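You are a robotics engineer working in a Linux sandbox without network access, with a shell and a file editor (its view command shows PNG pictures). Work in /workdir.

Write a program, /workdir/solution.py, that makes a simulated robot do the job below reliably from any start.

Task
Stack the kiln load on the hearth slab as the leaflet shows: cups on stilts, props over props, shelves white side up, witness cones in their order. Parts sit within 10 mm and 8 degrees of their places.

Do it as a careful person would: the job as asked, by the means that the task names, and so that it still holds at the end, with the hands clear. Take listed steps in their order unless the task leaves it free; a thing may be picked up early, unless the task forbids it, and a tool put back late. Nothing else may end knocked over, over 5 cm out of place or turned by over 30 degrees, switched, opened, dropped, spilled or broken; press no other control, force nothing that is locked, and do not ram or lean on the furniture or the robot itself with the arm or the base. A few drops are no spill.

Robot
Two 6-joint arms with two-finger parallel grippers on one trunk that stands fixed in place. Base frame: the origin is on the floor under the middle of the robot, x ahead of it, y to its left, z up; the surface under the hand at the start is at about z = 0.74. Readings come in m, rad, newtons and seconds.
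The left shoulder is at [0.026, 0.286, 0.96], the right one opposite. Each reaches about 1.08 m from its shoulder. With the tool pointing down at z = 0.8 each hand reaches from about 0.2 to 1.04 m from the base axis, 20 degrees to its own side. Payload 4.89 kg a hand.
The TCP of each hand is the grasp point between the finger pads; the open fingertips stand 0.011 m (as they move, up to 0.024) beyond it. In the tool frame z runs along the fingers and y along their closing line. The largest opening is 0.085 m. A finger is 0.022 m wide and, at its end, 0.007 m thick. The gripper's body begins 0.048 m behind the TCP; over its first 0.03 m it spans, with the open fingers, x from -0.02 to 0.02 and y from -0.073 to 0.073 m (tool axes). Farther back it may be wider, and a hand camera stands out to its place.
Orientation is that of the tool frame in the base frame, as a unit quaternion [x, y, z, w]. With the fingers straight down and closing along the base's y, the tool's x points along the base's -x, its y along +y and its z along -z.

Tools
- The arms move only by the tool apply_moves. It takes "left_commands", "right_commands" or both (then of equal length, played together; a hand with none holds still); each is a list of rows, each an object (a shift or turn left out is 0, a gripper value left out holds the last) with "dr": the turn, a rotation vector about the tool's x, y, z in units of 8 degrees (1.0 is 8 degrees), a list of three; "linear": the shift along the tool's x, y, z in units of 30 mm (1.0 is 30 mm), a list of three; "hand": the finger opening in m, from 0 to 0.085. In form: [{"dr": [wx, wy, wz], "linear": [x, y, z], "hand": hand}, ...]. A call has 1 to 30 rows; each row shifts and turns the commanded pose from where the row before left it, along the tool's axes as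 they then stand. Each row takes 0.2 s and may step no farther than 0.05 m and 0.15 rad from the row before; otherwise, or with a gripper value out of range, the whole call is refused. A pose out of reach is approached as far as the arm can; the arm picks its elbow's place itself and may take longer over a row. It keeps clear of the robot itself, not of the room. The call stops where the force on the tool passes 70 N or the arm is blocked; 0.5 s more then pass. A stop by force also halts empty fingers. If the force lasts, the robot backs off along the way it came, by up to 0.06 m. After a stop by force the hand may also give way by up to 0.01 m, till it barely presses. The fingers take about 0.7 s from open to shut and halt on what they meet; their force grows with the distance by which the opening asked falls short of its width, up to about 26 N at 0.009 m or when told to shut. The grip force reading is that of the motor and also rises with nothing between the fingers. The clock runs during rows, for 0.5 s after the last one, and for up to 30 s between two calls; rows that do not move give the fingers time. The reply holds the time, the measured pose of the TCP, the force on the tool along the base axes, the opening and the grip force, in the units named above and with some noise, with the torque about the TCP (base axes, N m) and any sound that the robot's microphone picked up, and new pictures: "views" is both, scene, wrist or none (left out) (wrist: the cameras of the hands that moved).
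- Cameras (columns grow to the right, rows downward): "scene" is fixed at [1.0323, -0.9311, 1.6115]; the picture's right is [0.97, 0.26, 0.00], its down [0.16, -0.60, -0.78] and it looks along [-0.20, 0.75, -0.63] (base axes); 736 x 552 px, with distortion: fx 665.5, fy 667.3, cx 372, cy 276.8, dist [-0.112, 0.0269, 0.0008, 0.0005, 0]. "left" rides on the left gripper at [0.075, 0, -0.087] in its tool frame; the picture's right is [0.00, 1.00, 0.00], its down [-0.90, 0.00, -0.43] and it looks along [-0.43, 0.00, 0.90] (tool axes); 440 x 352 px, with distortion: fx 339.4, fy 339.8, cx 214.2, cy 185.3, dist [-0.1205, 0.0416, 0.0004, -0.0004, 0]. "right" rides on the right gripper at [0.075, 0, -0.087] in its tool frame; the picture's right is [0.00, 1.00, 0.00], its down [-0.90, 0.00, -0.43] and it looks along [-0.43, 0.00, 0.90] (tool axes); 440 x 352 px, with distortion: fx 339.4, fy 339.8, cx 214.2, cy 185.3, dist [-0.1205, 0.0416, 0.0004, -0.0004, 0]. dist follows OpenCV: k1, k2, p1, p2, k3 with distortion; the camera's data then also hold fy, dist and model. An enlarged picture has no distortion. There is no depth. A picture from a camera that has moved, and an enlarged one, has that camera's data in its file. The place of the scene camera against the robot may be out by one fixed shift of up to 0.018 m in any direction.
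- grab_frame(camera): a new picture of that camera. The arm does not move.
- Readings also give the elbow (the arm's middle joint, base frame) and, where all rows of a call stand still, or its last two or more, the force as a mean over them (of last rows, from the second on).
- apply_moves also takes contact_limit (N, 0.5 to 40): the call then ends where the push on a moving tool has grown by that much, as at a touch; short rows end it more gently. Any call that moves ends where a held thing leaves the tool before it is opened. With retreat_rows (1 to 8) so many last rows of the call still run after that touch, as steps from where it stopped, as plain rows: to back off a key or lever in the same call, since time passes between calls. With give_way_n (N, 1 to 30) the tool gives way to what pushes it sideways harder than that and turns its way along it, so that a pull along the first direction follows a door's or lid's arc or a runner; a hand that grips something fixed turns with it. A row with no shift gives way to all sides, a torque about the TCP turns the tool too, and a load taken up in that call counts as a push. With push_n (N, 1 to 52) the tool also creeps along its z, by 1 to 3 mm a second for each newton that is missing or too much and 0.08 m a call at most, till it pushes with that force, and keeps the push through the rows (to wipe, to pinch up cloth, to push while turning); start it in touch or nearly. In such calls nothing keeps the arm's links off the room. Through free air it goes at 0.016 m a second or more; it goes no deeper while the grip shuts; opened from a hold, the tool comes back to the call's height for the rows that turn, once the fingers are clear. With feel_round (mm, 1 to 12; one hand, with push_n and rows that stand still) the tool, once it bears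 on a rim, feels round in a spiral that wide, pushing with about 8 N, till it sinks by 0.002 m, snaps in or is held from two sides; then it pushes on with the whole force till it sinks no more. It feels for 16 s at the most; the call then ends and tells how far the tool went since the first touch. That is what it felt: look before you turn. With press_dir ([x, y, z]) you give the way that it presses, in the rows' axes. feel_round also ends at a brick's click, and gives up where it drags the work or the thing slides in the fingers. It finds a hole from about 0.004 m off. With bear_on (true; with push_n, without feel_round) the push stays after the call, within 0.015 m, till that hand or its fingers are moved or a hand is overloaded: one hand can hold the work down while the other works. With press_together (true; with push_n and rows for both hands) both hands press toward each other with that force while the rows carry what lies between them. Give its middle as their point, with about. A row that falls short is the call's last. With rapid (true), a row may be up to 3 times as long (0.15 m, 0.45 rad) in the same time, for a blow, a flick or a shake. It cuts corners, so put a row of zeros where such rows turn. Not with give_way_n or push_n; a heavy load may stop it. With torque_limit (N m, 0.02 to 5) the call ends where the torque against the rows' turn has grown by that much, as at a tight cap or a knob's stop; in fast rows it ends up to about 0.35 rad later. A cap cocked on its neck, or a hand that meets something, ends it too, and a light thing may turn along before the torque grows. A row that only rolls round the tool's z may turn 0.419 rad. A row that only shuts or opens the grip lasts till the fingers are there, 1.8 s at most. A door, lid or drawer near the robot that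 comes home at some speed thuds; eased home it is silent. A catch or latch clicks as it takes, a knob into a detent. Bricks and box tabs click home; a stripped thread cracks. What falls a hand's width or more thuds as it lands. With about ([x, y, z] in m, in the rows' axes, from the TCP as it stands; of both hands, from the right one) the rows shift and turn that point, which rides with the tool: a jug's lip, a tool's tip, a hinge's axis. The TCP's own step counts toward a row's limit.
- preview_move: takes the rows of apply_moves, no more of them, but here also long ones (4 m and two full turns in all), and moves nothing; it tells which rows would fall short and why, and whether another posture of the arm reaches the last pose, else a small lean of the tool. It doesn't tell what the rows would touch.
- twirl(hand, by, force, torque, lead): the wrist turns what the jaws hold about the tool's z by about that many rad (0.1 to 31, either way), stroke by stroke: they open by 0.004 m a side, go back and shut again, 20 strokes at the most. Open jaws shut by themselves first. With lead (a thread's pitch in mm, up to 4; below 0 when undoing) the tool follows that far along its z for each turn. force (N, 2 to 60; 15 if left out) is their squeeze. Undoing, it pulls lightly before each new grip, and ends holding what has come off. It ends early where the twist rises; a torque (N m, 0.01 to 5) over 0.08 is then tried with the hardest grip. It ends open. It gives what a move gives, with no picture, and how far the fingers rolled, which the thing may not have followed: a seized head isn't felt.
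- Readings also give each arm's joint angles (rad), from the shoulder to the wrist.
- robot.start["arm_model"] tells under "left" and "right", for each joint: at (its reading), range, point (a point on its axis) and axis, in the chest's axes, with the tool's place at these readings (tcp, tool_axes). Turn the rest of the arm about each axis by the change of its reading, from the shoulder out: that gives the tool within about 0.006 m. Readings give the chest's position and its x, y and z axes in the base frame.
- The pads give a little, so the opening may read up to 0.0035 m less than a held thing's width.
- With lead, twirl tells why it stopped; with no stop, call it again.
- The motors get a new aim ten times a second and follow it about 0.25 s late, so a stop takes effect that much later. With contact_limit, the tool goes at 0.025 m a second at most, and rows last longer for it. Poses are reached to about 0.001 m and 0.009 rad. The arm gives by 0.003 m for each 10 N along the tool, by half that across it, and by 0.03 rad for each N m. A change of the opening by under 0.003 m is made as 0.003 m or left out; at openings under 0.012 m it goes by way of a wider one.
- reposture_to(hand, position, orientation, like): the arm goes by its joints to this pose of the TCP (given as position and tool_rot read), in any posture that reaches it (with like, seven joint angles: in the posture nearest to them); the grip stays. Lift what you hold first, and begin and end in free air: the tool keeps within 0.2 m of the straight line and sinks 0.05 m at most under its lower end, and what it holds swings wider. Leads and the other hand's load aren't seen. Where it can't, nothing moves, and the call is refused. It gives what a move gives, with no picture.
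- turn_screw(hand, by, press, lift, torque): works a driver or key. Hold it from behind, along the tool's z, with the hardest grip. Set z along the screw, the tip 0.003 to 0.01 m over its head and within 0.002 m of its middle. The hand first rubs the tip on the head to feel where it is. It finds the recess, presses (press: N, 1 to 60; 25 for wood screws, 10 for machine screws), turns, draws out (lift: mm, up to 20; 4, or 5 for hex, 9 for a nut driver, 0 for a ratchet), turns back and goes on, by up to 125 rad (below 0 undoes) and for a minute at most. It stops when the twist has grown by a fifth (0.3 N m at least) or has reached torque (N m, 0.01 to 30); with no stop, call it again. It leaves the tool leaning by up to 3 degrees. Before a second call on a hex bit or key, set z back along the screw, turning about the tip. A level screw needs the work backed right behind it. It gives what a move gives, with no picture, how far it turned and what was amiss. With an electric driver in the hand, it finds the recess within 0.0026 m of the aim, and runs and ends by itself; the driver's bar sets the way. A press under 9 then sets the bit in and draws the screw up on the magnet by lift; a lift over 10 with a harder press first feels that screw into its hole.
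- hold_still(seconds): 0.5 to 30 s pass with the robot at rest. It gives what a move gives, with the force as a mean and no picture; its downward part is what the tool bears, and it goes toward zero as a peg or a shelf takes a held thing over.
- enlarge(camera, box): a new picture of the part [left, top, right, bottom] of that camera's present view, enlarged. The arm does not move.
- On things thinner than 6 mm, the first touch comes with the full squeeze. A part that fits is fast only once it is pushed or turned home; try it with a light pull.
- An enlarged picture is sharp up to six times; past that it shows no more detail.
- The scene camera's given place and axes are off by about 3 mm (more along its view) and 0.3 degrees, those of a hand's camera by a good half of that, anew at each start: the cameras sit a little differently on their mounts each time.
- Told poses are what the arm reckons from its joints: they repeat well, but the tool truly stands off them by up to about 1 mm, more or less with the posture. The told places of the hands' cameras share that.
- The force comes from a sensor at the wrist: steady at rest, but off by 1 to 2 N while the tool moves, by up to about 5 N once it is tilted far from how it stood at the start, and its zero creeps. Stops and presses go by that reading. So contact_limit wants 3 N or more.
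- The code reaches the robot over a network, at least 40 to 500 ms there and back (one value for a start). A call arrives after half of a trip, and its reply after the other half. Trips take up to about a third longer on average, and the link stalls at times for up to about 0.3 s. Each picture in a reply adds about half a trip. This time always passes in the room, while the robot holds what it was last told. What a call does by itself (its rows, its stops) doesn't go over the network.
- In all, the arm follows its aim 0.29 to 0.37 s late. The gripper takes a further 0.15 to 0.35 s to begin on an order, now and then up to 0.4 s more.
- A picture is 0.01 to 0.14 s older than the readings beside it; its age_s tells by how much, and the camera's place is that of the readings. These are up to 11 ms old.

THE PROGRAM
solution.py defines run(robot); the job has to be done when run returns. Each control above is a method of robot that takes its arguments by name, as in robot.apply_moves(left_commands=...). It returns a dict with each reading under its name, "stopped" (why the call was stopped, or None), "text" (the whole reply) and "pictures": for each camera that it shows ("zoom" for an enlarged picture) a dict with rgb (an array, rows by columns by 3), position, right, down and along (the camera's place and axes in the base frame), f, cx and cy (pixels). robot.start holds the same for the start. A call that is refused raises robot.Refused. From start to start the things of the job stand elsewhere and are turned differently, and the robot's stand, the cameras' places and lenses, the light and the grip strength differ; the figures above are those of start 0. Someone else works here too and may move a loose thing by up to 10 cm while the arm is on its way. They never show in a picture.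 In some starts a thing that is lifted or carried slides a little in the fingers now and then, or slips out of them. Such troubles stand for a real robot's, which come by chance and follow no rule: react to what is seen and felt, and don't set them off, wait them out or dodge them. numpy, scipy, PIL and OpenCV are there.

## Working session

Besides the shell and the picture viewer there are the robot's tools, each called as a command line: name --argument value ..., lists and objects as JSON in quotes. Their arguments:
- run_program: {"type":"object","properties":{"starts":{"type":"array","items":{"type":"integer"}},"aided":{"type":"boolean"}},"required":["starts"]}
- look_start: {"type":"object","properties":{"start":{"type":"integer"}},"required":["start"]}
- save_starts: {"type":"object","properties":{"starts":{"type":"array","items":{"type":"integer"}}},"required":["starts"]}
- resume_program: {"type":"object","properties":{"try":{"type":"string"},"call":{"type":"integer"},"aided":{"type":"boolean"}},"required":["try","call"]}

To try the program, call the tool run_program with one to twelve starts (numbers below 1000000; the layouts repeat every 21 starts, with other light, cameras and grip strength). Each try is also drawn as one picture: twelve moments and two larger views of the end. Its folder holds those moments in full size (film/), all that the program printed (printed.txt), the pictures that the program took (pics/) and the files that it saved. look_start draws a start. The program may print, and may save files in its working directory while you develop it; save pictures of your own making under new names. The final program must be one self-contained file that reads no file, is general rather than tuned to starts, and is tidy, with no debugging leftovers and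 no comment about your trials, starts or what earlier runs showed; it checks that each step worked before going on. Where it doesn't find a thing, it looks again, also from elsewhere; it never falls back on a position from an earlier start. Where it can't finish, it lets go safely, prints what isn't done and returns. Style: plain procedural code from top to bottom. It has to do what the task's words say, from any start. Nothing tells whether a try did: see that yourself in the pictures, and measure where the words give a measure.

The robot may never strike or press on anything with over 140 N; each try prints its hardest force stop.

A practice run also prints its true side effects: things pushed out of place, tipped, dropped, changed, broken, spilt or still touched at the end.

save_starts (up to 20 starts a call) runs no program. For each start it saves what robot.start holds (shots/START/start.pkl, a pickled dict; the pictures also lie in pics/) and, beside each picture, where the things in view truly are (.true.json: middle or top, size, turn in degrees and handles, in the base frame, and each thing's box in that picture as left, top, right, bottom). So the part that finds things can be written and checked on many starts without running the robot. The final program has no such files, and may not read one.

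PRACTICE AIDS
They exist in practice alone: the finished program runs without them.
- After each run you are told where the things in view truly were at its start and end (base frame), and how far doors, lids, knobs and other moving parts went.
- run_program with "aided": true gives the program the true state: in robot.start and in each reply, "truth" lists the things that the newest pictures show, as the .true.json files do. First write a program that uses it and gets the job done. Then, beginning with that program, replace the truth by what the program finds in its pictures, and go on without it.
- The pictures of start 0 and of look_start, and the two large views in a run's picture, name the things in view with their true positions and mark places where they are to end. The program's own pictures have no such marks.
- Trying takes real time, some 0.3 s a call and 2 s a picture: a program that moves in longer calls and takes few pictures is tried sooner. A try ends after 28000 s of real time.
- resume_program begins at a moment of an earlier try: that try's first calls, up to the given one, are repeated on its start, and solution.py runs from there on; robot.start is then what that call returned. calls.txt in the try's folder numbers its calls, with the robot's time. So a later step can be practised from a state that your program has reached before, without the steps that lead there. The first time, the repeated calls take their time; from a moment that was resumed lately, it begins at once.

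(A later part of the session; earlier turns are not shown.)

```bash
cd /workdir; cat src/b_sight.py src/c_world.py
```

```text
# ---------------------------------------------------------------- shapes

def ring(radius, z, n=36, at=(0.0, 0.0)):
    """A regular polygon, anticlockwise from above, with a corner toward +y."""
    angle = np.pi / 2 + 2 * np.pi * np.arange(n) / n
    return np.stack([at[0] + radius * np.cos(angle), at[1] + radius * np.sin(angle), np.full(n, z)], -1)


def oblong(x, y, z):
    return np.array([[x, y, z], [-x, y, z], [-x, -y, z], [x, -y, z]])


def shape(levels, marks=(), folds=0):
    """A convex body on z = 0, the outlines on its faces, and how many turns of it look alike (0: all)."""
    corners = np.concatenate(levels)
    return {'corners': corners, 'marks': list(marks), 'folds': folds,
            'rough': np.concatenate([level[::max(1, len(level) // 12)] for level in (levels[0], levels[-1])]),
            'height': corners[:, 2].max(), 'radius': np.hypot(corners[:, 0], corners[:, 1]).max()}


def block_shape(x, y, height, marks=(), folds=1):
    low, high = oblong(x, y, 0), oblong(x, y, height)
    faces = [high, low[::-1]] + [np.array([low[i - 1], low[i], high[i], high[i - 1]]) for i in range(4)]
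    return shape([low, high], faces + list(marks), folds)


def prop_shape(height):
    return shape([ring(0.0122, 0), ring(0.013, 0.001), ring(0.013, height - 0.001), ring(0.0122, height)],
                 [ring(0.0126, height), ring(0.006, height), ring(0.0126, 0)[::-1], ring(0.006, 0)[::-1]])


PROP_SPOTS = [(0.0, 0.0605), (-0.06, -0.06), (0.06, -0.06)]
STILT_SPOTS = [(-0.0435, 0.0075), (0.0435, 0.0075)]
SOCKETS = [(-0.027, 0.0), (0.0, 0.0), (0.027, 0.0)]
CONE_FOOT, CONE_TOP, SOCKET, SOCKET_DEPTH = 0.00924, 0.0048, 0.0103, 0.0095
PINS = ring(0.0136, 0.011, 3)
SHAPES = {
    'slab': block_shape(0.09, 0.09, 0.03, [ring(0.0146, 0.03, at=spot) for spot in PROP_SPOTS]),
    'stilt': shape([ring(0.017, 0), ring(0.017, 0.009)], [ring(0.017, 0.009)], 3),
    'cup': shape([ring(0.0205, 0), ring(0.0223, 0.005), ring(0.0237, 0.012), ring(0.0247, 0.025),
                  ring(0.0247, 0.0405), ring(0.0237, 0.042)], [ring(0.0214, 0.041)]),
    'tall prop': prop_shape(0.065),
    'short prop': prop_shape(0.05),
    'shelf': block_shape(0.08, 0.08, 0.009, folds=4),
    'holder': block_shape(0.043, 0.0135, 0.0125, [ring(SOCKET, 0.0125, 3, spot) for spot in SOCKETS]),
    'cone': shape([ring(CONE_FOOT, 0, 3), ring(CONE_FOOT, 0.0095, 3), ring(CONE_TOP, 0.0398, 3)],
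                  [ring(CONE_TOP, 0.0398, 3)], 3),
    'dish': shape([ring(0.0226, 0), ring(0.0268, 0.006), ring(0.0285, 0.013), ring(0.0292, 0.0198),
                   ring(0.0282, 0.0213)], [ring(0.0258, 0.0203)]),
    'rack': block_shape(0.056, 0.0625, 0.044, folds=2),
    'leaflet': block_shape(0.21, 0.15, 0.002),
}
RACK_SLOTS = [np.array([x, 0.0, 0.086]) for x in (-0.024, 0.024)]
SHAPES['rack']['pieces'] = [(block_shape(0.0045, 0.08, 0.001), 'sand', slot + 0.079 * UP) for slot in RACK_SLOTS]

# Hue (degrees), saturation and brightness, each from and to, once the table is made a plain grey of 1.
COLOURS = {
    'terracotta': (8, 29, 0.25, 9, 0, 9), 'tan': (29, 44, 0.3, 9, 0, 9), 'yellow': (42, 68, 0.3, 9, 0, 9),
    'green': (80, 170, 0.14, 9, 0, 9), 'blue': (195, 232, 0.25, 9, 0, 9), 'purple': (240, 295, 0.17, 9, 0, 9),
    'pink': (315, 367, 0.17, 9, 0, 9), 'cream': (22, 58, 0.11, 0.44, 1.1, 9), 'sand': (22, 58, 0.2, 0.6, 1.15, 9),
    'white': (0, 360, -9, 0.16, 1.2, 9), 'paper': (0, 360, -9, 0.25, 1.2, 9), 'black': (0, 360, -9, 9, -9, 0.5),
    'grey': (0, 360, -9, 0.22, 0.45, 1.45),
}


# ---------------------------------------------------------------- pictures

def project(picture, points):
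    local = (points - picture['eye']) @ picture['axes']
    return picture['f'] * local[..., :2] / np.maximum(local[..., 2:], 0.005) + picture['centre']


def on_level(picture, pixels, z):
    """Where the rays through these pixels meet the height z."""
    flat = (np.asarray(pixels, float) - picture['centre']) / picture['f']
    rays = np.concatenate([flat, np.ones_like(flat[..., :1])], -1) @ picture['axes'].T
    return picture['eye'] + rays * ((z - picture['eye'][2]) / np.minimum(rays[..., 2], -1e-3))[..., None]


def sampled(image, pixels):
    flat = np.clip(pixels, -9999, 9999).astype(np.float32).reshape(-1, pixels.shape[-2], 2)
    values = cv2.remap(image, flat[..., 0], flat[..., 1], cv2.INTER_LINEAR, borderMode=cv2.BORDER_CONSTANT)
    return values.reshape(pixels.shape[:-1] + image.shape[2:])


def paint(mask, picture, points, value, grow=0):
    """Fills the outline of a convex body."""
    hull = cv2.convexHull(np.round(np.clip(project(picture, points), -9999, 9999) * 8).astype(np.int32))
    cv2.fillConvexPoly(mask, hull, value, shift=3)
    if grow >= 1:
        cv2.polylines(mask, [hull], True, value, min(200, 2 * int(grow)), shift=3)


def paint_balls(mask, picture, centres, radii, value):
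    depths = (centres - picture['eye']) @ picture['axes'][:, 2]
    for pixel, radius, depth in zip(project(picture, centres), radii, depths):
        if depth > radius + 0.005 and np.abs(pixel).max() < 9999:
            cv2.circle(mask, (int(pixel[0]), int(pixel[1])), int(picture['f'] * radius / depth) + 1, value, -1)


def finger_ends(width):
    """The corners of the two fingers' ends (tool frame)."""
    tip = fingertip(width)
    side = [(0.0, tip), (0.0075, tip), (0.0135, tip - 0.008), (0.0135, tip - 0.04), (0.0, tip - 0.04)]
    return [np.array([[x, s * (width / 2 + y), z] for x in (-0.011, 0.011) for y, z in side]) for s in (-1, 1)]


def hide_robot(picture):
    for hand in HANDS:
        p, R = pose(hand)
        balls = gripper_balls(opening(hand))[42:]
        if hand == picture['camera']:
            balls = balls[balls[:, 2] > -0.066]
        else:
            paint_balls(picture['free'], picture, *forward(hand, joints(hand))[2:], 0)
        paint_balls(picture['free'], picture, carried(p, R, balls[:, :3]), balls[:, 3] + 0.002, 0)
        for corners in finger_ends(opening(hand)):
            points = carried(p, R, corners)
            depth = ((points - picture['eye']) @ picture['axes'][:, 2]).min()
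            if depth > 0.02:
                paint(picture['free'], picture, points, 0, 0.002 * picture['f'] / depth)


def table_colour(picture):
    """The colour of the bare table in a picture, or None where too little of it shows."""
    pixels = np.stack(np.mgrid[:picture['free'].shape[1]:4, :picture['free'].shape[0]:4], -1)
    points = on_level(picture, pixels, TABLE)
    rgb = sampled(picture['rgb'], pixels)
    bare = (sampled(picture['free'], pixels) > 0) & on_table(points) & (rgb.min(-1) > 0.6 * rgb.max(-1))
    rgb = rgb[bare & ~hidden(picture['eye'], points + 0.001 * UP, thing_bodies())]
    if len(rgb) < 300:
        return None
    grey = rgb.mean(1)
    return np.median(rgb[np.abs(grey / np.percentile(grey, 40) - 1) < 0.15], axis=0)


def remount(picture):
    """Corrects the told place of a picture's camera by what is known of its mount."""
    tool, mount = picture['tool'][1], state['mount'][picture['camera']]
    picture['eye'] = picture['told'][0] + tool @ mount[:3]
    picture['axes'] = turn_matrix(tool @ mount[3:]) @ picture['told'][1]


def prepared(raw, camera):
    """A picture without distortion, with the mask of what the robot itself leaves free."""
    rgb = raw['rgb'].astype(np.float32)
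    inside = np.ones(rgb.shape[:2], np.uint8)
    centre = np.array([raw['cx'], raw['cy']], float)
    whole = raw.get('dist') is not None and np.any(raw['dist'])
    if whole:
        lens = np.array([[raw['f'], 0, raw['cx']], [0, raw.get('fy', raw['f']), raw['cy']], [0, 0, 1]])
        centre += BORDER
        plain = np.array([[raw['f'], 0, centre[0]], [0, raw['f'], centre[1]], [0, 0, 1]])
        size = (rgb.shape[1] + 2 * BORDER, rgb.shape[0] + 2 * BORDER)
        maps = cv2.initUndistortRectifyMap(lens, np.array(raw['dist']), None, plain, size, cv2.CV_32FC1)
        rgb = np.clip(cv2.remap(rgb, *maps, cv2.INTER_CUBIC, borderMode=cv2.BORDER_REPLICATE), 0, 255)
        inside = cv2.remap(inside, *maps, cv2.INTER_NEAREST)
    picture = {'camera': camera, 'rgb': rgb, 'f': float(raw['f']), 'centre': centre, 'tool': pose(camera),
               'told': (np.array(raw['position']), np.array([raw['right'], raw['down'], raw['along']]).T),
               'inside': inside, 'free': inside.copy(), 'maps': {}}
    remount(picture)
    hide_robot(picture)
    grey = table_colour(picture) if whole else None
    if grey is not None:
        state['grey'][camera] = grey
    if whole:
        state['lens'][camera] = {key: picture[key] for key in ('eye', 'axes', 'f', 'centre', 'tool')}
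    picture['hsv'] = cv2.cvtColor(cv2.GaussianBlur(rgb, (0, 0), 0.6) / np.float32(state['grey'][camera]),
                                  cv2.COLOR_RGB2HSV)
    log = np.log(rgb + 25)
    light = log.mean(-1, keepdims=True)
    picture['tones'] = cv2.GaussianBlur(np.concatenate([light, 1.5 * (log - light)], -1), (0, 0), 0.7)
    return picture


def colour_map(picture, colour):
    """How well each pixel has the colour, from 0 to 1."""
    if colour == 'print' and colour not in picture['maps']:
        def closed(image, size):
            return cv2.morphologyEx(image, cv2.MORPH_CLOSE, np.ones((size, size), np.uint8))
        paper = colour_map(picture, 'paper')
        light = picture['tones'][..., 0]
        ink = np.clip((closed(light, 7) - light) / 0.06 - 0.5, 0, 1) * closed(paper, 15)
        ink = closed(np.clip(8 * cv2.blur(ink, (9, 9)) - 0.6, 0, 1), 41)
        ink = np.maximum(ink, cv2.dilate(ink, np.ones((13, 13), np.uint8)) * paper)
        picture['maps'][colour] = cv2.blur(ink, (9, 9))
    if colour not in picture['maps']:
        def band(x, low, high, soft):
            return np.clip(np.minimum(x - low, high - x) / soft + 0.5, 0, 1)
        first, last, dull, rich, dark, bright = COLOURS[colour]
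        hue, saturation, value = np.moveaxis(picture['hsv'], -1, 0)
        found = band(saturation, dull, rich, 0.08) * band(value, dark, bright, 0.2)
        if last - first < 360:
            found *= band(wrap(hue - (first + last) / 2, 360), (first - last) / 2, (last - first) / 2, 4)
        picture['maps'][colour] = found.astype(np.float32)
    return picture['maps'][colour]


def hidden(eye, points, bodies):
    """Which points have one of the bodies, taken as a box, between them and the eye."""
    covered = np.zeros(points.shape[:-1], bool)
    for body in bodies:
        start, rays = (eye - body['centre']) @ body['R'], (points - eye) @ body['R'] + 1e-9
        half = body['half'] * ([0.9, 0.9, 1] if body['round'] else 1)
        a, b = (-half - start) / rays, (half - start) / rays
        enter, leave = np.minimum(a, b).max(-1), np.maximum(a, b).min(-1)
        covered |= (enter < leave) & (enter < 0.99) & (leave > 0)
    return covered


# ---------------------------------------------------------------- finding shapes by their colour

COMPASS = ring(1, 0, 16)[:, :2]


def likeness(form, colour, p, R, picture, bodies, blur):
    """For poses of a shape: how much more of the colour lies within its outline than round it, and how much shows."""
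    corners = carried(p, R, form['rough'])
    pixels = project(picture, corners)
    middle = pixels.mean(-2, keepdims=True)
    rim = np.take_along_axis(pixels, (pixels @ COMPASS.T).argmax(-2)[..., None], -2)
    sides, n = np.roll(rim, -1, -2) - rim, 3 if form['radius'] < 0.1 else 7
    spokes = np.concatenate([rim + share * sides for share in (np.arange(n) + 0.5) / n], -2) - middle
    lengths = np.tile(np.linalg.norm(sides, axis=-1), n) + 1e-3
    normals = np.concatenate([sides] * n, -2)[..., ::-1] * [1, -1] / lengths[..., None]
    inner = middle + spokes * (1 - blur) - 0.7 * normals
    outer = middle + spokes * (1 + blur) + 2 * normals
    weights = lengths / lengths.sum(-1, keepdims=True) * sampled(picture['free'], inner)
    image = colour_map(picture, colour)
    around = np.where(sampled(picture['free'], outer) > 0, sampled(image, outer), 0.25)
    found = 0.65 * sampled(image, inner) + 0.35 * sampled(image, middle + spokes * 0.5) - 0.8 * around
    shown = weights.sum(-1)
    probes = (corners[..., ::max(1, corners.shape[-2] // 8), :] * 2 + corners.mean(-2, keepdims=True)) / 3
    return (found * weights).sum(-1) / (shown + 1e-6), shown * (1 - hidden(picture['eye'], probes, bodies).mean(-1))


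def support(form, colour, p, R, pictures, bodies, blur=0.1):
    """The likeness over all the pictures that show the poses well, with that of any pieces that go with the shape."""
    total, weight = 0.0, 0.3
    for picture in pictures:
        found, shown = likeness(form, colour, p, R, picture, bodies, blur)
        total, weight = total + found * shown ** 3, weight + shown ** 3
    pieces = [support(piece, tint, p + R @ at, R, pictures, bodies, 6 * blur - 0.1)
              for piece, tint, at in form.get('pieces', ())]
    return np.mean([total / weight] + pieces, axis=0)


def search(form, colour, pictures, bodies, most=6, level=TABLE, lean=np.eye(3), turns=(-np.pi, np.pi)):
    """The likeliest places, turns and supports of a shape that rests at that level, leaning like that."""
    corners = form['rough'] @ lean.T
    middle, size = corners.mean(0), np.ptp(corners, axis=0)[:2].max() / 2
    rest = level - corners[:, 2].min()

    def poses(x):
        turn = about(2, x[:, 2])
        return np.c_[x[:, :2], np.full(len(x), rest)] - turn @ (middle * [1, 1, 0]), turn @ lean

    spots = np.concatenate([on_level(picture, np.argwhere(colour_map(picture, colour) * picture['free'] > 0.6)[:, ::-1],
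                                     rest + middle[2])[:, :2] for picture in pictures])
    spots = np.unique(np.round(spots[on_table(spots)] / 0.005), axis=0) * 0.005
    if len(spots) == 0:
        return []
    count = min(6000, 6 * len(spots))
    x = np.c_[chance.permutation(spots)[np.arange(count) % len(spots)], chance.uniform(*turns, count)]
    for reach in (0.3, 0.25, 0.2, 0.15, 0.1, 0.07, 0.05, 0.03, 0.02, 0.0):
        scores = support(form, colour, *poses(x), pictures, bodies, min(0.2, 0.03 + reach))
        best = []
        while len(best) < most + 40 * reach and scores.max() > -9:
            k = scores.argmax()
            best.append((x[k], scores[k]))
            scores[np.linalg.norm(x[:, :2] - x[k, :2], axis=1) < 0.5 * size + 0.007] = -9
        x = np.repeat([found for found, _ in best], 48, axis=0)
        x += (chance.normal(0, reach, x.shape) * [size, size, np.ptp(turns) / 3] * chance.uniform(0, 1.3, x.shape)
              * (np.arange(len(x)) % 48 > 0)[:, None])
    return [(p, R, score) for p, R, (_, score) in zip(*poses(x[::48]), best) if score > 0.1]


# ---------------------------------------------------------------- fitting shapes to edges

def edge_points(form, p, R, picture):
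    """Points (the body's frame) on the edges that show, their normals in the picture, and which are outline."""
    corners = form['corners']
    pixels = project(picture, carried(p, R, corners))
    loops = [corners[cv2.convexHull(pixels.astype(np.float32), returnPoints=False)[:, 0]]]
    eye = (picture['eye'] - p) @ R
    loops += [loop for loop in form['marks']
              if unit(eye - loop[0]) @ unit(np.cross(loop[1] - loop[0], loop[2] - loop[1])) > 0.2]
    spacing = max(2.5, min(np.ptp(pixels, axis=0).max(), 440) / 40)
    points, normals, outer = [], [], []
    for k, loop in enumerate(loops):
        loop = np.concatenate([loop, loop[:1]])
        path = project(picture, carried(p, R, loop))
        steps = np.diff(path, axis=0)
        lengths = np.maximum(np.linalg.norm(steps, axis=1), 1e-6)
        run = np.r_[0, np.cumsum(lengths)]
        n = int(np.clip(run[-1] / spacing, 6, 600))
        along = (np.arange(n) + 0.5) * run[-1] / n
        i = np.searchsorted(run, along) - 1
        depths = np.maximum((carried(p, R, loop) - picture['eye']) @ picture['axes'][:, 2], 0.005)
        share = (along - run[i]) / lengths[i]
        share = share * depths[i] / (share * depths[i] + (1 - share) * depths[i + 1])
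        points.append(loop[i] + share[:, None] * (loop[i + 1] - loop[i]))
        turning = np.sign(np.sum(path[:-1, 0] * path[1:, 1] - path[1:, 0] * path[:-1, 1]))
        normals.append(turning * steps[i, ::-1] * [1, -1] / lengths[i, None])
        outer.append(np.full(n, k == 0))
    return np.concatenate(points), np.concatenate(normals), np.concatenate(outer)


def edge_offsets(picture, pixels, normals, spread, outer, colour):
    """How far along each normal the nearest clear edge lies, how clear it is (0 to 1), and which points show."""
    reach = int(2.5 * spread) + 2
    offsets = np.arange(-reach, reach + 1.0)
    lines = pixels[:, None] + offsets[:, None] * normals[:, None]
    tangents = normals[:, None, ::-1] * [1, -1]
    tones = sum(sampled(picture['tones'], lines + k * tangents) for k in (-1, 0, 1)) / 3
    free = sampled(picture['free'], lines)
    slope = np.linalg.norm(tones[:, 2:] - tones[:, :-2], axis=-1) / 2
    peak = (slope[:, 1:-1] >= slope[:, :-2]) & (slope[:, 1:-1] >= slope[:, 2:]) & (free[:, :-4] * free[:, 4:] > 0)
    clear = slope[:, 1:-1] ** 2 / (slope[:, 1:-1] ** 2 + 0.04 ** 2) * peak
    liked = clear * np.exp(-0.5 * (offsets[2:-2] / spread) ** 2)
    if colour in COLOURS:
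        has = sampled(colour_map(picture, colour), lines)
        liked *= np.where(outer[:, None], 0.15 + np.clip(has[:, :-4] - has[:, 4:], 0, 1), 1)
    i, j = np.arange(len(pixels)), liked.argmax(1)
    before, here, after = slope[i, j], slope[i, j + 1], slope[i, j + 2]
    found = offsets[j + 2] + np.clip(0.5 * (after - before) / (2 * here - before - after + 1e-9), -0.5, 0.5)
    return found, clear[i, j], free[:, reach - 2:reach + 3].min(1) > 0


def edge_errors(form, colour, p, R, picture, bodies, play):
    """For a shape that is off by about the play: points on its edges, how a shift of each changes its error
    in the picture, these errors, their weights, how well each point lies on an edge, and which points show."""
    points, normals, outer = edge_points(form, p, R, picture)
    points = carried(p, R, points)
    pixels = project(picture, points)
    depth = np.maximum((points - picture['eye']) @ picture['axes'][:, 2], 0.005)
    spread = np.clip(play * picture['f'] / np.median(depth), 1.2, 40)
    found, clear, shown = edge_offsets(picture, pixels, normals, spread, outer, colour)
    shown &= ~hidden(picture['eye'], points, bodies)
    lean = -np.sum(normals * (pixels - picture['centre']), axis=1)
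    push = np.c_[picture['f'] * normals, lean] @ picture['axes'].T / depth[:, None]
    weight = clear * shown / (1 + (found / spread) ** 2) ** 2 / spread ** 2 * min(1, 60 / (shown.sum() + 1))
    near = max(1.5, 0.0003 * picture['f'] / np.median(depth))
    return points, push, found, weight, clear * shown * np.exp(-0.5 * (found / near) ** 2), shown


NARROWING = np.array([1, 1, 0.7, 0.5, 0.35, 0.25, 0.15, 0.1, 0.05, 0.05])


def fit(form, colour, p, R, pictures, slack, bodies=(), play=0.003, frame=np.eye(3)):
    """Moves a shape, which is off by about the play, onto its edges in the pictures.

    slack: how far it may shift along, and turn about, the axes of the frame. Also gives the share of
    its visible edges that were found, and the largest share of its edges that a picture shows.
    """
    p0, R0 = p, R
    stiffness = 1 / np.maximum(slack, 1e-6) ** 2
    for blur in play * NARROWING:
        H = np.diag(stiffness)
        g = -stiffness * np.r_[(p - p0) @ frame, turn_vector(R @ R0.T) @ frame]
        good, seen, visible = 0.0, 0, 0.0
        for picture in pictures:
            points, push, found, weight, hits, shown = edge_errors(form, colour, p, R, picture, bodies, blur)
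            J = np.c_[push @ frame, np.cross(points - p, push) @ frame]
            H, g = H + J.T @ (J * weight[:, None]), g + J.T @ (found * weight)
            good, seen, visible = good + hits.sum(), seen + shown.sum(), max(visible, shown.mean())
        step = np.linalg.solve(H, g)
        p, R = p + frame @ step[:3], turn_matrix(frame @ step[3:]) @ R
    return p, R, good / max(seen, 1), visible


# ---------------------------------------------------------------- the room and the things in it

BENCH = about(2, -np.pi / 4)
LEAFLET_LEAN = about(0, np.radians(62))
ON_EDGE = about(1, np.pi / 2)
# The shape and the colour of each thing.
KINDS = {
    'leaflet': ('leaflet', 'print'), 'slab': ('slab', 'cream'), 'rack': ('rack', 'tan'),
    'first shelf': ('shelf', None), 'second shelf': ('shelf', None),
    'first stilt': ('stilt', 'white'), 'second stilt': ('stilt', 'white'),
    'blue cup': ('cup', 'blue'), 'green cup': ('cup', 'green'),
    'holder': ('holder', 'terracotta'), 'dish': ('dish', 'terracotta'),
    'first tall prop': ('tall prop', 'tan'), 'second tall prop': ('tall prop', 'tan'),
    'third tall prop': ('tall prop', 'tan'),
    'first short prop': ('short prop', 'black'), 'second short prop': ('short prop', 'black'),
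    'third short prop': ('short prop', 'black'),
    'yellow cone': ('cone', 'yellow'), 'pink cone': ('cone', 'pink'), 'purple cone': ('cone', 'purple'),
}


def kind(name):
    return KINDS[name][0]


def form_of(name):
    return SHAPES[kind(name)]


def on_table(points, inset=0.0):
    """Which points lie over the part of the table that this job takes up."""
    local = points[..., :2] @ BENCH[:2, :2]
    return (np.abs(local - [0.6, 0.53]) < [0.48 - inset, 0.41 - inset]).all(-1)


def room(wary=True):
    """The table, the wall, the shelving beside the left arm, and the robot's own trunk."""
    return [solid(BENCH @ [0.9, 0.53, TABLE - 0.1], BENCH, [0.78, 0.41, 0.1], margin=0.02),
            solid(BENCH @ [0.5, 1.06, 1.2], BENCH, [1.5, 0.1, 1.2]),
            solid(BENCH @ [-0.45 if wary else -0.505, 0.79, 1.0], BENCH, [0.5, 0.2, 1.0], margin=0.012),
            solid([-0.09, 0, 1.1], np.eye(3), [0.035, 0.035, 0.45], True),
            solid([-0.05, 0, 1.65], np.eye(3), [0.12, 0.13, 0.15]),
            solid([0.0, 0, 0.7], np.eye(3), [0.17, 0.53, 0.1])]


def body_of(name, p, R):
    form = form_of(name)
    half = np.abs(form['corners']).max(0) * [1, 1, 0.5]
    if kind(name) == 'leaflet':
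        return dict(solid(p - R[:, 2] * 0.04, R, half + [0.005, 0.005, 0.042]), name=name)
    if form['folds'] in (0, 3):
        half[:2] = form['radius']
    if kind(name) == 'stilt':
        half[2] += 0.002
    return dict(solid(p + R[:, 2] * half[2], R, half, form['folds'] in (0, 3), 0.02), name=name)


def thing_bodies(but=(), places=None):
    places = state['places'] if places is None else places
    return [body_of(name, *place) for name, place in places.items() if name not in but]


def obstacles(hand, but=(), places=None, wary=True):
    return room(wary) + other_arm(hand) + state['clutter'] + thing_bodies(but, places)
```

```bash
cd /workdir; cat src/d_find.py src/e_plan.py
```

```text
# ---------------------------------------------------------------- finding the things

RESTING = np.array([0.01, 0.01, 0.0, 0.0, 0.0, 0.3])
IN_RACK = np.array([0.005, 0.02, 0.001, 0.002, 0.02, 0.03])
SHELVES = ('first shelf', 'second shelf')


def turned_by_pins(p, R, pictures):
    """A stilt's axes, turned so that its pins lie on the dark spots."""
    turns = R @ about(2, np.radians(np.arange(-60, 60, 2)))
    near = np.concatenate([PINS + offset for offset in ring(0.0008, 0, 4)])
    light = sum(sampled(picture['tones'], project(picture, carried(p, turns, near)))[..., 0].mean(1) * picture['f']
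                for picture in pictures)
    return turns[light.argmin()]


def settled(name, p, R, pictures, bodies, play, every_turn=False, contrast=0.7):
    """The fit of a resting thing near that pose: its place, its axes, how sure it is and how much of it shows."""
    form, colour = form_of(name), KINDS[name][1]
    turns = {'slab': (0, 90, 180, 270), 'holder': (0, 180), 'cone': (0, 20, 40, 60, -40, -20)}.get(kind(name), (0,))
    slack = RESTING * [1, 1, 1, 1, 1, form['folds'] > 0 and kind(name) != 'stilt']
    fits = [fit(form, colour, p, R @ about(2, np.radians(turn)), pictures, slack, bodies, play)
            for turn in (turns if every_turn else turns[:1])]
    p, R, quality, visible = max(fits, key=lambda found: found[2])
    if kind(name) == 'stilt':
        R = turned_by_pins(p, R, pictures)
    if colour:
        quality *= np.clip(support(form, colour, p[None], R[None], pictures, bodies)[0] / contrast, 0, 1)
    return p, R, quality, visible


def sightings(name, pictures, bodies, play=0.004, **how):
    """Places where a thing like this one shows, the surest first."""
    found = []
    for p, R, _ in search(form_of(name), KINDS[name][1], pictures, bodies, **how):
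        p, R, quality, _ = settled(name, p, R, pictures, bodies, play, every_turn=True)
        found.append((quality, p, R))
    return sorted(found, key=lambda sighting: -sighting[0])


def white_side_out(p, R, pictures, bodies):
    """A shelf's pose, turned over if need be so that its z leaves the white face."""
    patch = np.array([[x, y, 0] for x in (-0.06, -0.03, 0, 0.03, 0.06) for y in (-0.06, -0.03, 0, 0.03, 0.06)])
    over = (p + R[:, 2] * form_of(SHELVES[0])['height'], R @ about(0, np.pi))
    vote = 0.0
    for picture in pictures:
        for sign, (origin, axes) in ((1, (p, R)), (-1, over)):
            points = carried(origin, axes, patch)
            pixels = project(picture, points)
            facing = np.maximum(unit(points - picture['eye']) @ axes[:, 2] - 0.08, 0)
            shown = sampled(picture['free'], pixels) * ~hidden(picture['eye'], points, bodies)
            vote += sign * np.sum(facing * shown * np.sign(sampled(picture['hsv'], pixels)[:, 1] - 0.33))
    return (p, R) if vote >= 0 else over


def fit_shelves(places, pictures, play):
    """Fits the shelves that stand in the rack, and puts the rack under them. Gives the worse fit's quality."""
    R, qualities = places['rack'][1], []
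    for name in SHELVES:
        *places[name], quality, _ = fit(SHAPES['shelf'], None, *places[name], pictures, IN_RACK,
                                        thing_bodies([name], places), play, R)
        qualities.append(quality)
    middle = np.mean([body_of(name, *places[name])['centre'] for name in SHELVES], axis=0)
    places['rack'] = (np.r_[middle[:2], TABLE], R)
    return min(qualities)


def find_shelves(pictures):
    places = state['places']
    for p, R, _ in search(SHAPES['rack'], 'tan', pictures, thing_bodies(), most=3):
        if R[:, 0] @ (places['slab'][0] - p) > 0:
            R = R @ about(2, np.pi)
        trial = dict(places, rack=(p, R))
        trial.update({name: (p + R @ (slot - [0.0045, 0, 0]), R @ ON_EDGE) for name, slot in zip(SHELVES, RACK_SLOTS)})
        fit_shelves(trial, pictures, 0.014)
        if fit_shelves(trial, pictures, 0.005) > 0.5:
            places['rack'] = trial['rack']
            for name in SHELVES:
                places[name] = white_side_out(*trial[name], pictures, thing_bodies([name], trial))
            return


def find_fixtures(pictures):
    """Looks in the pictures for the slab, the leaflet and the rack with the shelves, as far as they are not known."""
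    places = state['places']
    large = {'slab': {'most': 2, 'play': 0.006},
             'leaflet': {'most': 2, 'play': 0.015, 'lean': LEAFLET_LEAN, 'turns': (-1.4, -0.2)}}
    for _ in range(3):
        for name in [name for name in large if name not in places]:
            for score, p, R in sightings(name, pictures, thing_bodies(), **large[name])[:1]:
                if score > 0.4:
                    places[name] = settled(name, p, R, pictures, thing_bodies(), 0.005)[:2]
        if 'rack' not in places and 'slab' in places:
            find_shelves(pictures)


def refit_fixtures(pictures):
    places = state['places']
    places['leaflet'] = settled('leaflet', *places['leaflet'], pictures, thing_bodies(['leaflet']), 0.005)[:2]
    fit_shelves(places, pictures, 0.005)


def find_parts(pictures):
    """Looks in the pictures for each small part whose place is not known."""
    places = state['places']
    lost = [name for name in LOAD if name not in places and name not in SHELVES]
    found = [(*sighting, look) for look, name in {KINDS[name]: name for name in lost}.items()
             for sighting in sightings(name, pictures, thing_bodies(), most=3 + 2 * list(KINDS.values()).count(look))]
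    for score, p, R, look in sorted(found, key=lambda sighting: -sighting[0]):
        name = next((name for name in lost if KINDS[name] == look and name not in places), None)
        middle = p + R[:, 2] * SHAPES[look[0]]['height'] / 2
        if name and score > 0.5 and all(distance(body, middle) > 0.004 for body in thing_bodies()):
            places[name] = (p, R)


def map_clutter(pictures):
    """Low boxes round whatever else lies on the table."""
    step = 0.003
    grid = np.stack(np.meshgrid(np.arange(0.15, 1.07, step), np.arange(0.13, 0.9, step), [TABLE + 0.004]), -1)[:, :, 0]
    points, bodies = grid @ BENCH.T, thing_bodies()
    views, bare = np.zeros(grid.shape[:2]), np.zeros(grid.shape[:2])
    for picture in pictures:
        pixels = project(picture, points)
        shown = (sampled(picture['free'], pixels) > 0) & ~hidden(picture['eye'], points, bodies)
        views += shown
        bare += shown * sampled(colour_map(picture, 'grey'), pixels)
    taken = (views > 0) & (bare < 0.25 * views)
    for body in bodies:
        taken &= distance(body, points) > 0.008
    taken = cv2.morphologyEx(taken.astype(np.uint8), cv2.MORPH_OPEN, np.ones((3, 3), np.uint8))
    state['clutter'] = []
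    for outline in cv2.findContours(taken, cv2.RETR_EXTERNAL, cv2.CHAIN_APPROX_SIMPLE)[0]:
        middle, size, angle = cv2.minAreaRect(outline)
        if size[0] * size[1] * step ** 2 > 0.00015:
            centre = BENCH @ np.r_[grid[0, 0, :2] + step * np.array(middle), TABLE + 0.009]
            half = np.r_[step * (np.array(size) + 1) / 2, 0.009]
            state['clutter'].append(solid(centre, BENCH @ about(2, np.radians(angle)), half, margin=0.02))


def calibrate(hand, pictures):
    """Finds how a hand's camera sits on its mount, from pictures of the slab that it took from all sides."""
    p, R = state['places']['slab']
    stiffness = 1 / np.array([0.01, 0.01, 0.05] + [0.002] * 3 + [0.003] * 3) ** 2
    for blur in 0.006 * NARROWING:
        H, g = np.diag(stiffness), -stiffness * np.r_[0, 0, 0, state['mount'][hand]]
        p[2] = TABLE
        for picture in pictures:
            points, push, found, weight = edge_errors(SHAPES['slab'], 'cream', p, R, picture,
                                                      thing_bodies(['slab']), blur)[:4]
            tool = picture['tool'][1]
            J = np.c_[push[:, :2], np.cross(points - p, push)[:, 2],
                      -push @ tool, -np.cross(points - picture['eye'], push) @ tool]
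            H, g = H + J.T @ (J * weight[:, None]), g + J.T @ (found * weight)
        step = np.linalg.solve(H, g)
        p, R = p + np.r_[step[:2], 0], about(2, step[2]) @ R
        state['mount'][hand] += step[3:]
        for picture in pictures:
            remount(picture)
    return p, R


# ---------------------------------------------------------------- planning

# The leaflet's steps in their order: each part's place on the slab (the slab's frame, from its underside).
LOAD = {
    'first stilt': (*STILT_SPOTS[0], 0.03), 'second stilt': (*STILT_SPOTS[1], 0.03),
    'blue cup': (*STILT_SPOTS[0], 0.043), 'green cup': (*STILT_SPOTS[1], 0.043),
    'first tall prop': (*PROP_SPOTS[0], 0.03), 'second tall prop': (*PROP_SPOTS[1], 0.03),
    'third tall prop': (*PROP_SPOTS[2], 0.03),
    'first shelf': (0, 0, 0.095), 'holder': (0, -0.0115, 0.104),
    'yellow cone': (-0.027, -0.0115, 0.107), 'pink cone': (0, -0.0115, 0.107), 'purple cone': (0.027, -0.0115, 0.107),
    'first short prop': (*PROP_SPOTS[0], 0.104), 'second short prop': (*PROP_SPOTS[1], 0.104),
    'third short prop': (*PROP_SPOTS[2], 0.104),
    'second shelf': (0, 0, 0.154), 'dish': (0, -0.01, 0.163),
}
# How each kind is held: its width, the heights of the fingers' lowest corner and of their contact,
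# how far the grip is told to shut past the width, and the degrees between the turns that suit it.
GRIPS = {
    'stilt': (0.034, 0.0025, 0.006, 0.009, 10), 'cup': (0.0494, 0.014, 0.031, 0.006, 10),
    'tall prop': (0.026, 0.028, 0.046, 0.01, 10), 'short prop': (0.026, 0.015, 0.033, 0.01, 10),
    'holder': (0.027, 0.003, 0.007, 0.01, 180), 'cone': (1.5 * CONE_FOOT, 0.005, 0.008, 0.01, 60),
    'dish': (0.0584, 0.005, 0.019, 0.007, 10), 'shelf': (0.009, 0, 0, 0.009, 90),
}
SPARE = 0.014
TUCKED = np.array([0.3, -0.9, 2.0, 1.1, 1.57, 0.3])


def goal_of(name):
    p, R = state['places']['slab']
    return p + R @ LOAD[name], R


def open_width(name):
    return GRIPS[kind(name)][0] + SPARE


def joined(p, R, q, S):
    """The pose (q, S), given in the frame (p, R), in the base frame."""
    return p + np.einsum('...ij,...j->...i', R, q), R @ S


def inverted(p, R):
    return -R.T @ p, R.T


def grasps(name):
    """Tool poses in a thing's frame, by kind of grasp and by turn round the thing, and what each kind costs."""
    width, low, contact, _, step = GRIPS[kind(name)]
    turns = about(2, np.radians(np.arange(0, 360, step)))
    found = []
    if kind(name) == 'shelf':
        for aside, skew, depth, side in product(np.arange(-4, 5) * 0.012, np.radians(np.arange(-60, 61, 10)),
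                                                (0.012, 0.005, -0.002), (-1, 1)):
            R = pointing(np.pi / 2 + skew, np.pi / 2) @ about(2, side * np.pi / 2)
            found.append(([aside, -0.08, width / 2] + min(depth, 0.04 - 0.02 * np.tan(abs(skew))) * R[:, 2], R,
                          (aside / 0.03) ** 2 + skew ** 2 + 50 * (0.012 - depth)))
    else:
        for tilt in np.radians([0, 12, -12, 24, -24, 35, -35, 45, -45, 55, -55, 65, -65]):
            R, height = pointing(0.0, tilt), low + 0.011 * np.sin(abs(tilt))
            past = max((contact - height) * np.tan(abs(tilt)), min(0.008, 0.013 * abs(tilt)))
            found.append(([np.sign(tilt) * past, 0, height] - fingertip(width) * R[:, 2], R, 0.8 * tilt ** 2))
    p, R, cost = (np.array(column) for column in zip(*found))
    p, R = joined(0, turns, p[:, None], R[:, None])
    if kind(name) == 'cone':
        p += CONE_FOOT / 4 * turns[..., 1] * np.resize([1, -1], len(turns))[:, None]
    return p, R, cost


def held_balls(name, p, R):
    """Small balls all through a thing that has this pose in the tool frame."""
    body = body_of(name, np.zeros(3), np.eye(3))
    points = np.array(list(product(*(np.linspace(-h, h, int(h / 0.01) + 2) for h in body['half']))))
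    if body['round']:
        points[:, :2] /= np.maximum(1, np.hypot(*points[:, :2].T) / body['half'][0])[:, None]
    return np.c_[carried(p, R, points + body['centre']), np.full(len(points), 0.001)]


def stance_costs(hand, p, R, flipped, width, bodies, clearance):
    """What it costs to reach tool poses along the fingers and to leave them upward, and which bodies are in the way."""
    shifts = [0.004 * UP, 0.004 * UP - 0.03 * R[..., 2], -0.07 * R[..., 2], 0.025 * UP, 0.05 * UP]
    q, ok = inverse(hand, np.stack([p + shift for shift in shifts], -2), R[..., None, :, :], flipped)
    ok = ok.all(-1)
    least = np.zeros(ok.shape + (len(bodies),))
    if ok.any():
        least[ok] = gaps(*arm_balls(hand, q[ok], gripper_balls(width)), bodies, 0.02).min(-2)
    strain = np.stack([0.6 - q[..., 2], 0.55 - np.abs(q[..., 4]), np.abs(q[..., 5]) - 2.6, np.abs(q[..., 4]) - 2.5])
    cost = 6 * (np.maximum(strain, 0) ** 2).max(-1).sum(0) + 2 * ((1 - np.maximum(least, clearance) / 0.02) ** 2).sum(-1)
    loose = np.array([body.get('name') in LOAD and body['centre'][2] < TABLE + 0.034 for body in bodies])
    blocked = least < clearance
    return np.where(ok & ~(blocked & ~loose).any(-1), cost + 3 * blocked.sum(-1), np.inf), blocked


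def plans(name, goal, places, hands=HANDS, near=False):
    """Ways to take a thing from its place to the goal, the cheapest first; with near, those of a hand already there.

    A plan names the loose things that would have to be moved out of its way.
    """
    p, R, cost = grasps(name)
    turns = p.shape[1]
    period = max(1, turns // (form_of(name)['folds'] or turns))
    alike = (np.arange(turns)[:, None] - np.arange(turns)) % period == 0
    found = []
    for hand in hands:
        bodies = room() + other_arm(hand, TUCKED) + state['clutter'] + thing_bodies([name], places)
        ends, costs, blocked = [], [], []
        for origin, axes in (places[name], goal):
            in_socket = kind(name) == 'cone' and origin[2] > TABLE + 0.05
            ends.append((*joined(origin + in_socket * 0.006 * UP, axes, p, R), kind(name) == 'shelf' and axes[2, 2] > 0.7))
            tool, turn, _ = ends[-1]
            strain, hits = stance_costs(hand, *ends[-1], open_width(name), bodies, 0.003 if near else 0.005)
            if kind(name) == 'shelf':
                strain += (np.sum(np.cross(tool + 0.008 * turn[..., 2] - origin, UP) * turn[..., 1], -1) / 0.02) ** 2
            costs.append(strain + in_socket * 6 * (0.15 - turn[..., 2, 0]) ** 2)
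            blocked.append(hits)
        if near:
            costs[0] += 0.5 * np.linalg.norm(ends[0][1] - pose(hand)[1], axis=(-1, -2))
        total = cost[:, None, None] + costs[0][:, :, None] + costs[1][:, None] + 0.8 * (hand == 'left')
        total[:, ~alike] = np.inf
        for k, i, j in zip(*np.unravel_index(np.argsort(total, axis=None)[:12], total.shape)):
            if np.isfinite(total[k, i, j]):
                found.append({'cost': total[k, i, j], 'hand': hand, 'grasp': (p[k, i], R[k, i]),
                              'take': (ends[0][0][k, i], ends[0][1][k, i], ends[0][2]),
                              'leave': (ends[1][0][k, j], ends[1][1][k, j], ends[1][2]),
                              'blockers': [bodies[n]['name'] for n in np.flatnonzero(blocked[0][k, i] | blocked[1][k, j])]})
    return sorted(found, key=lambda plan: plan['cost'])


def free_spots(places, away_from):
    """Spots on the table with room round them, clear of the shelves' way to the slab and of that point."""
    spots = np.array(list(product(np.arange(0.26, 0.9, 0.02), np.arange(0.18, 0.56, 0.02), [TABLE]))) @ BENCH.T
    room_round = np.min([distance(body, spots + 0.008 * UP) for body in state['clutter'] + thing_bodies((), places)], 0)
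    far = np.linalg.norm((spots - away_from)[:, :2], axis=1)
    cost = (far - 40 * np.minimum(room_round, 0.09)
            + 10 * np.maximum(0.42 - np.linalg.norm(spots - places['slab'][0], axis=1), 0))
    cost[(far < 0.06) | (room_round < 0.05)] = np.inf
    while np.isfinite(cost.min()):
        spot = spots[cost.argmin()]
        cost[np.linalg.norm(spots - spot, axis=1) < 0.07] = np.inf
        yield spot


def halfway_place(name, later):
    """A place on the table to which a thing can go now, and from which it can go on among the later places."""
    places, best = state['places'], (np.inf, None)
    turns = np.radians([0] if form_of(name)['folds'] == 0 else [0, 40, 80] if kind(name) != 'holder' else [0, 90, 180, 270])
    for rank, spot in enumerate(islice(free_spots(places, places[name][0]), 10)):
        for place in ((spot, about(2, turn)) for turn in turns):
            for first in plans(name, place, places)[:1]:
                for second in plans(name, goal_of(name), dict(later, **{name: place}))[:1]:
                    best = min(best, (first['cost'] + second['cost'] + 0.3 * rank, place), key=lambda option: option[0])
        if best[0] < 4 + rank:
            break
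    print('   halfway', name, best[0], best[1] and best[1][0] @ BENCH)
    if best[1] is None:
        raise RuntimeError('no hand can take the ' + name)
    return best[1]
```

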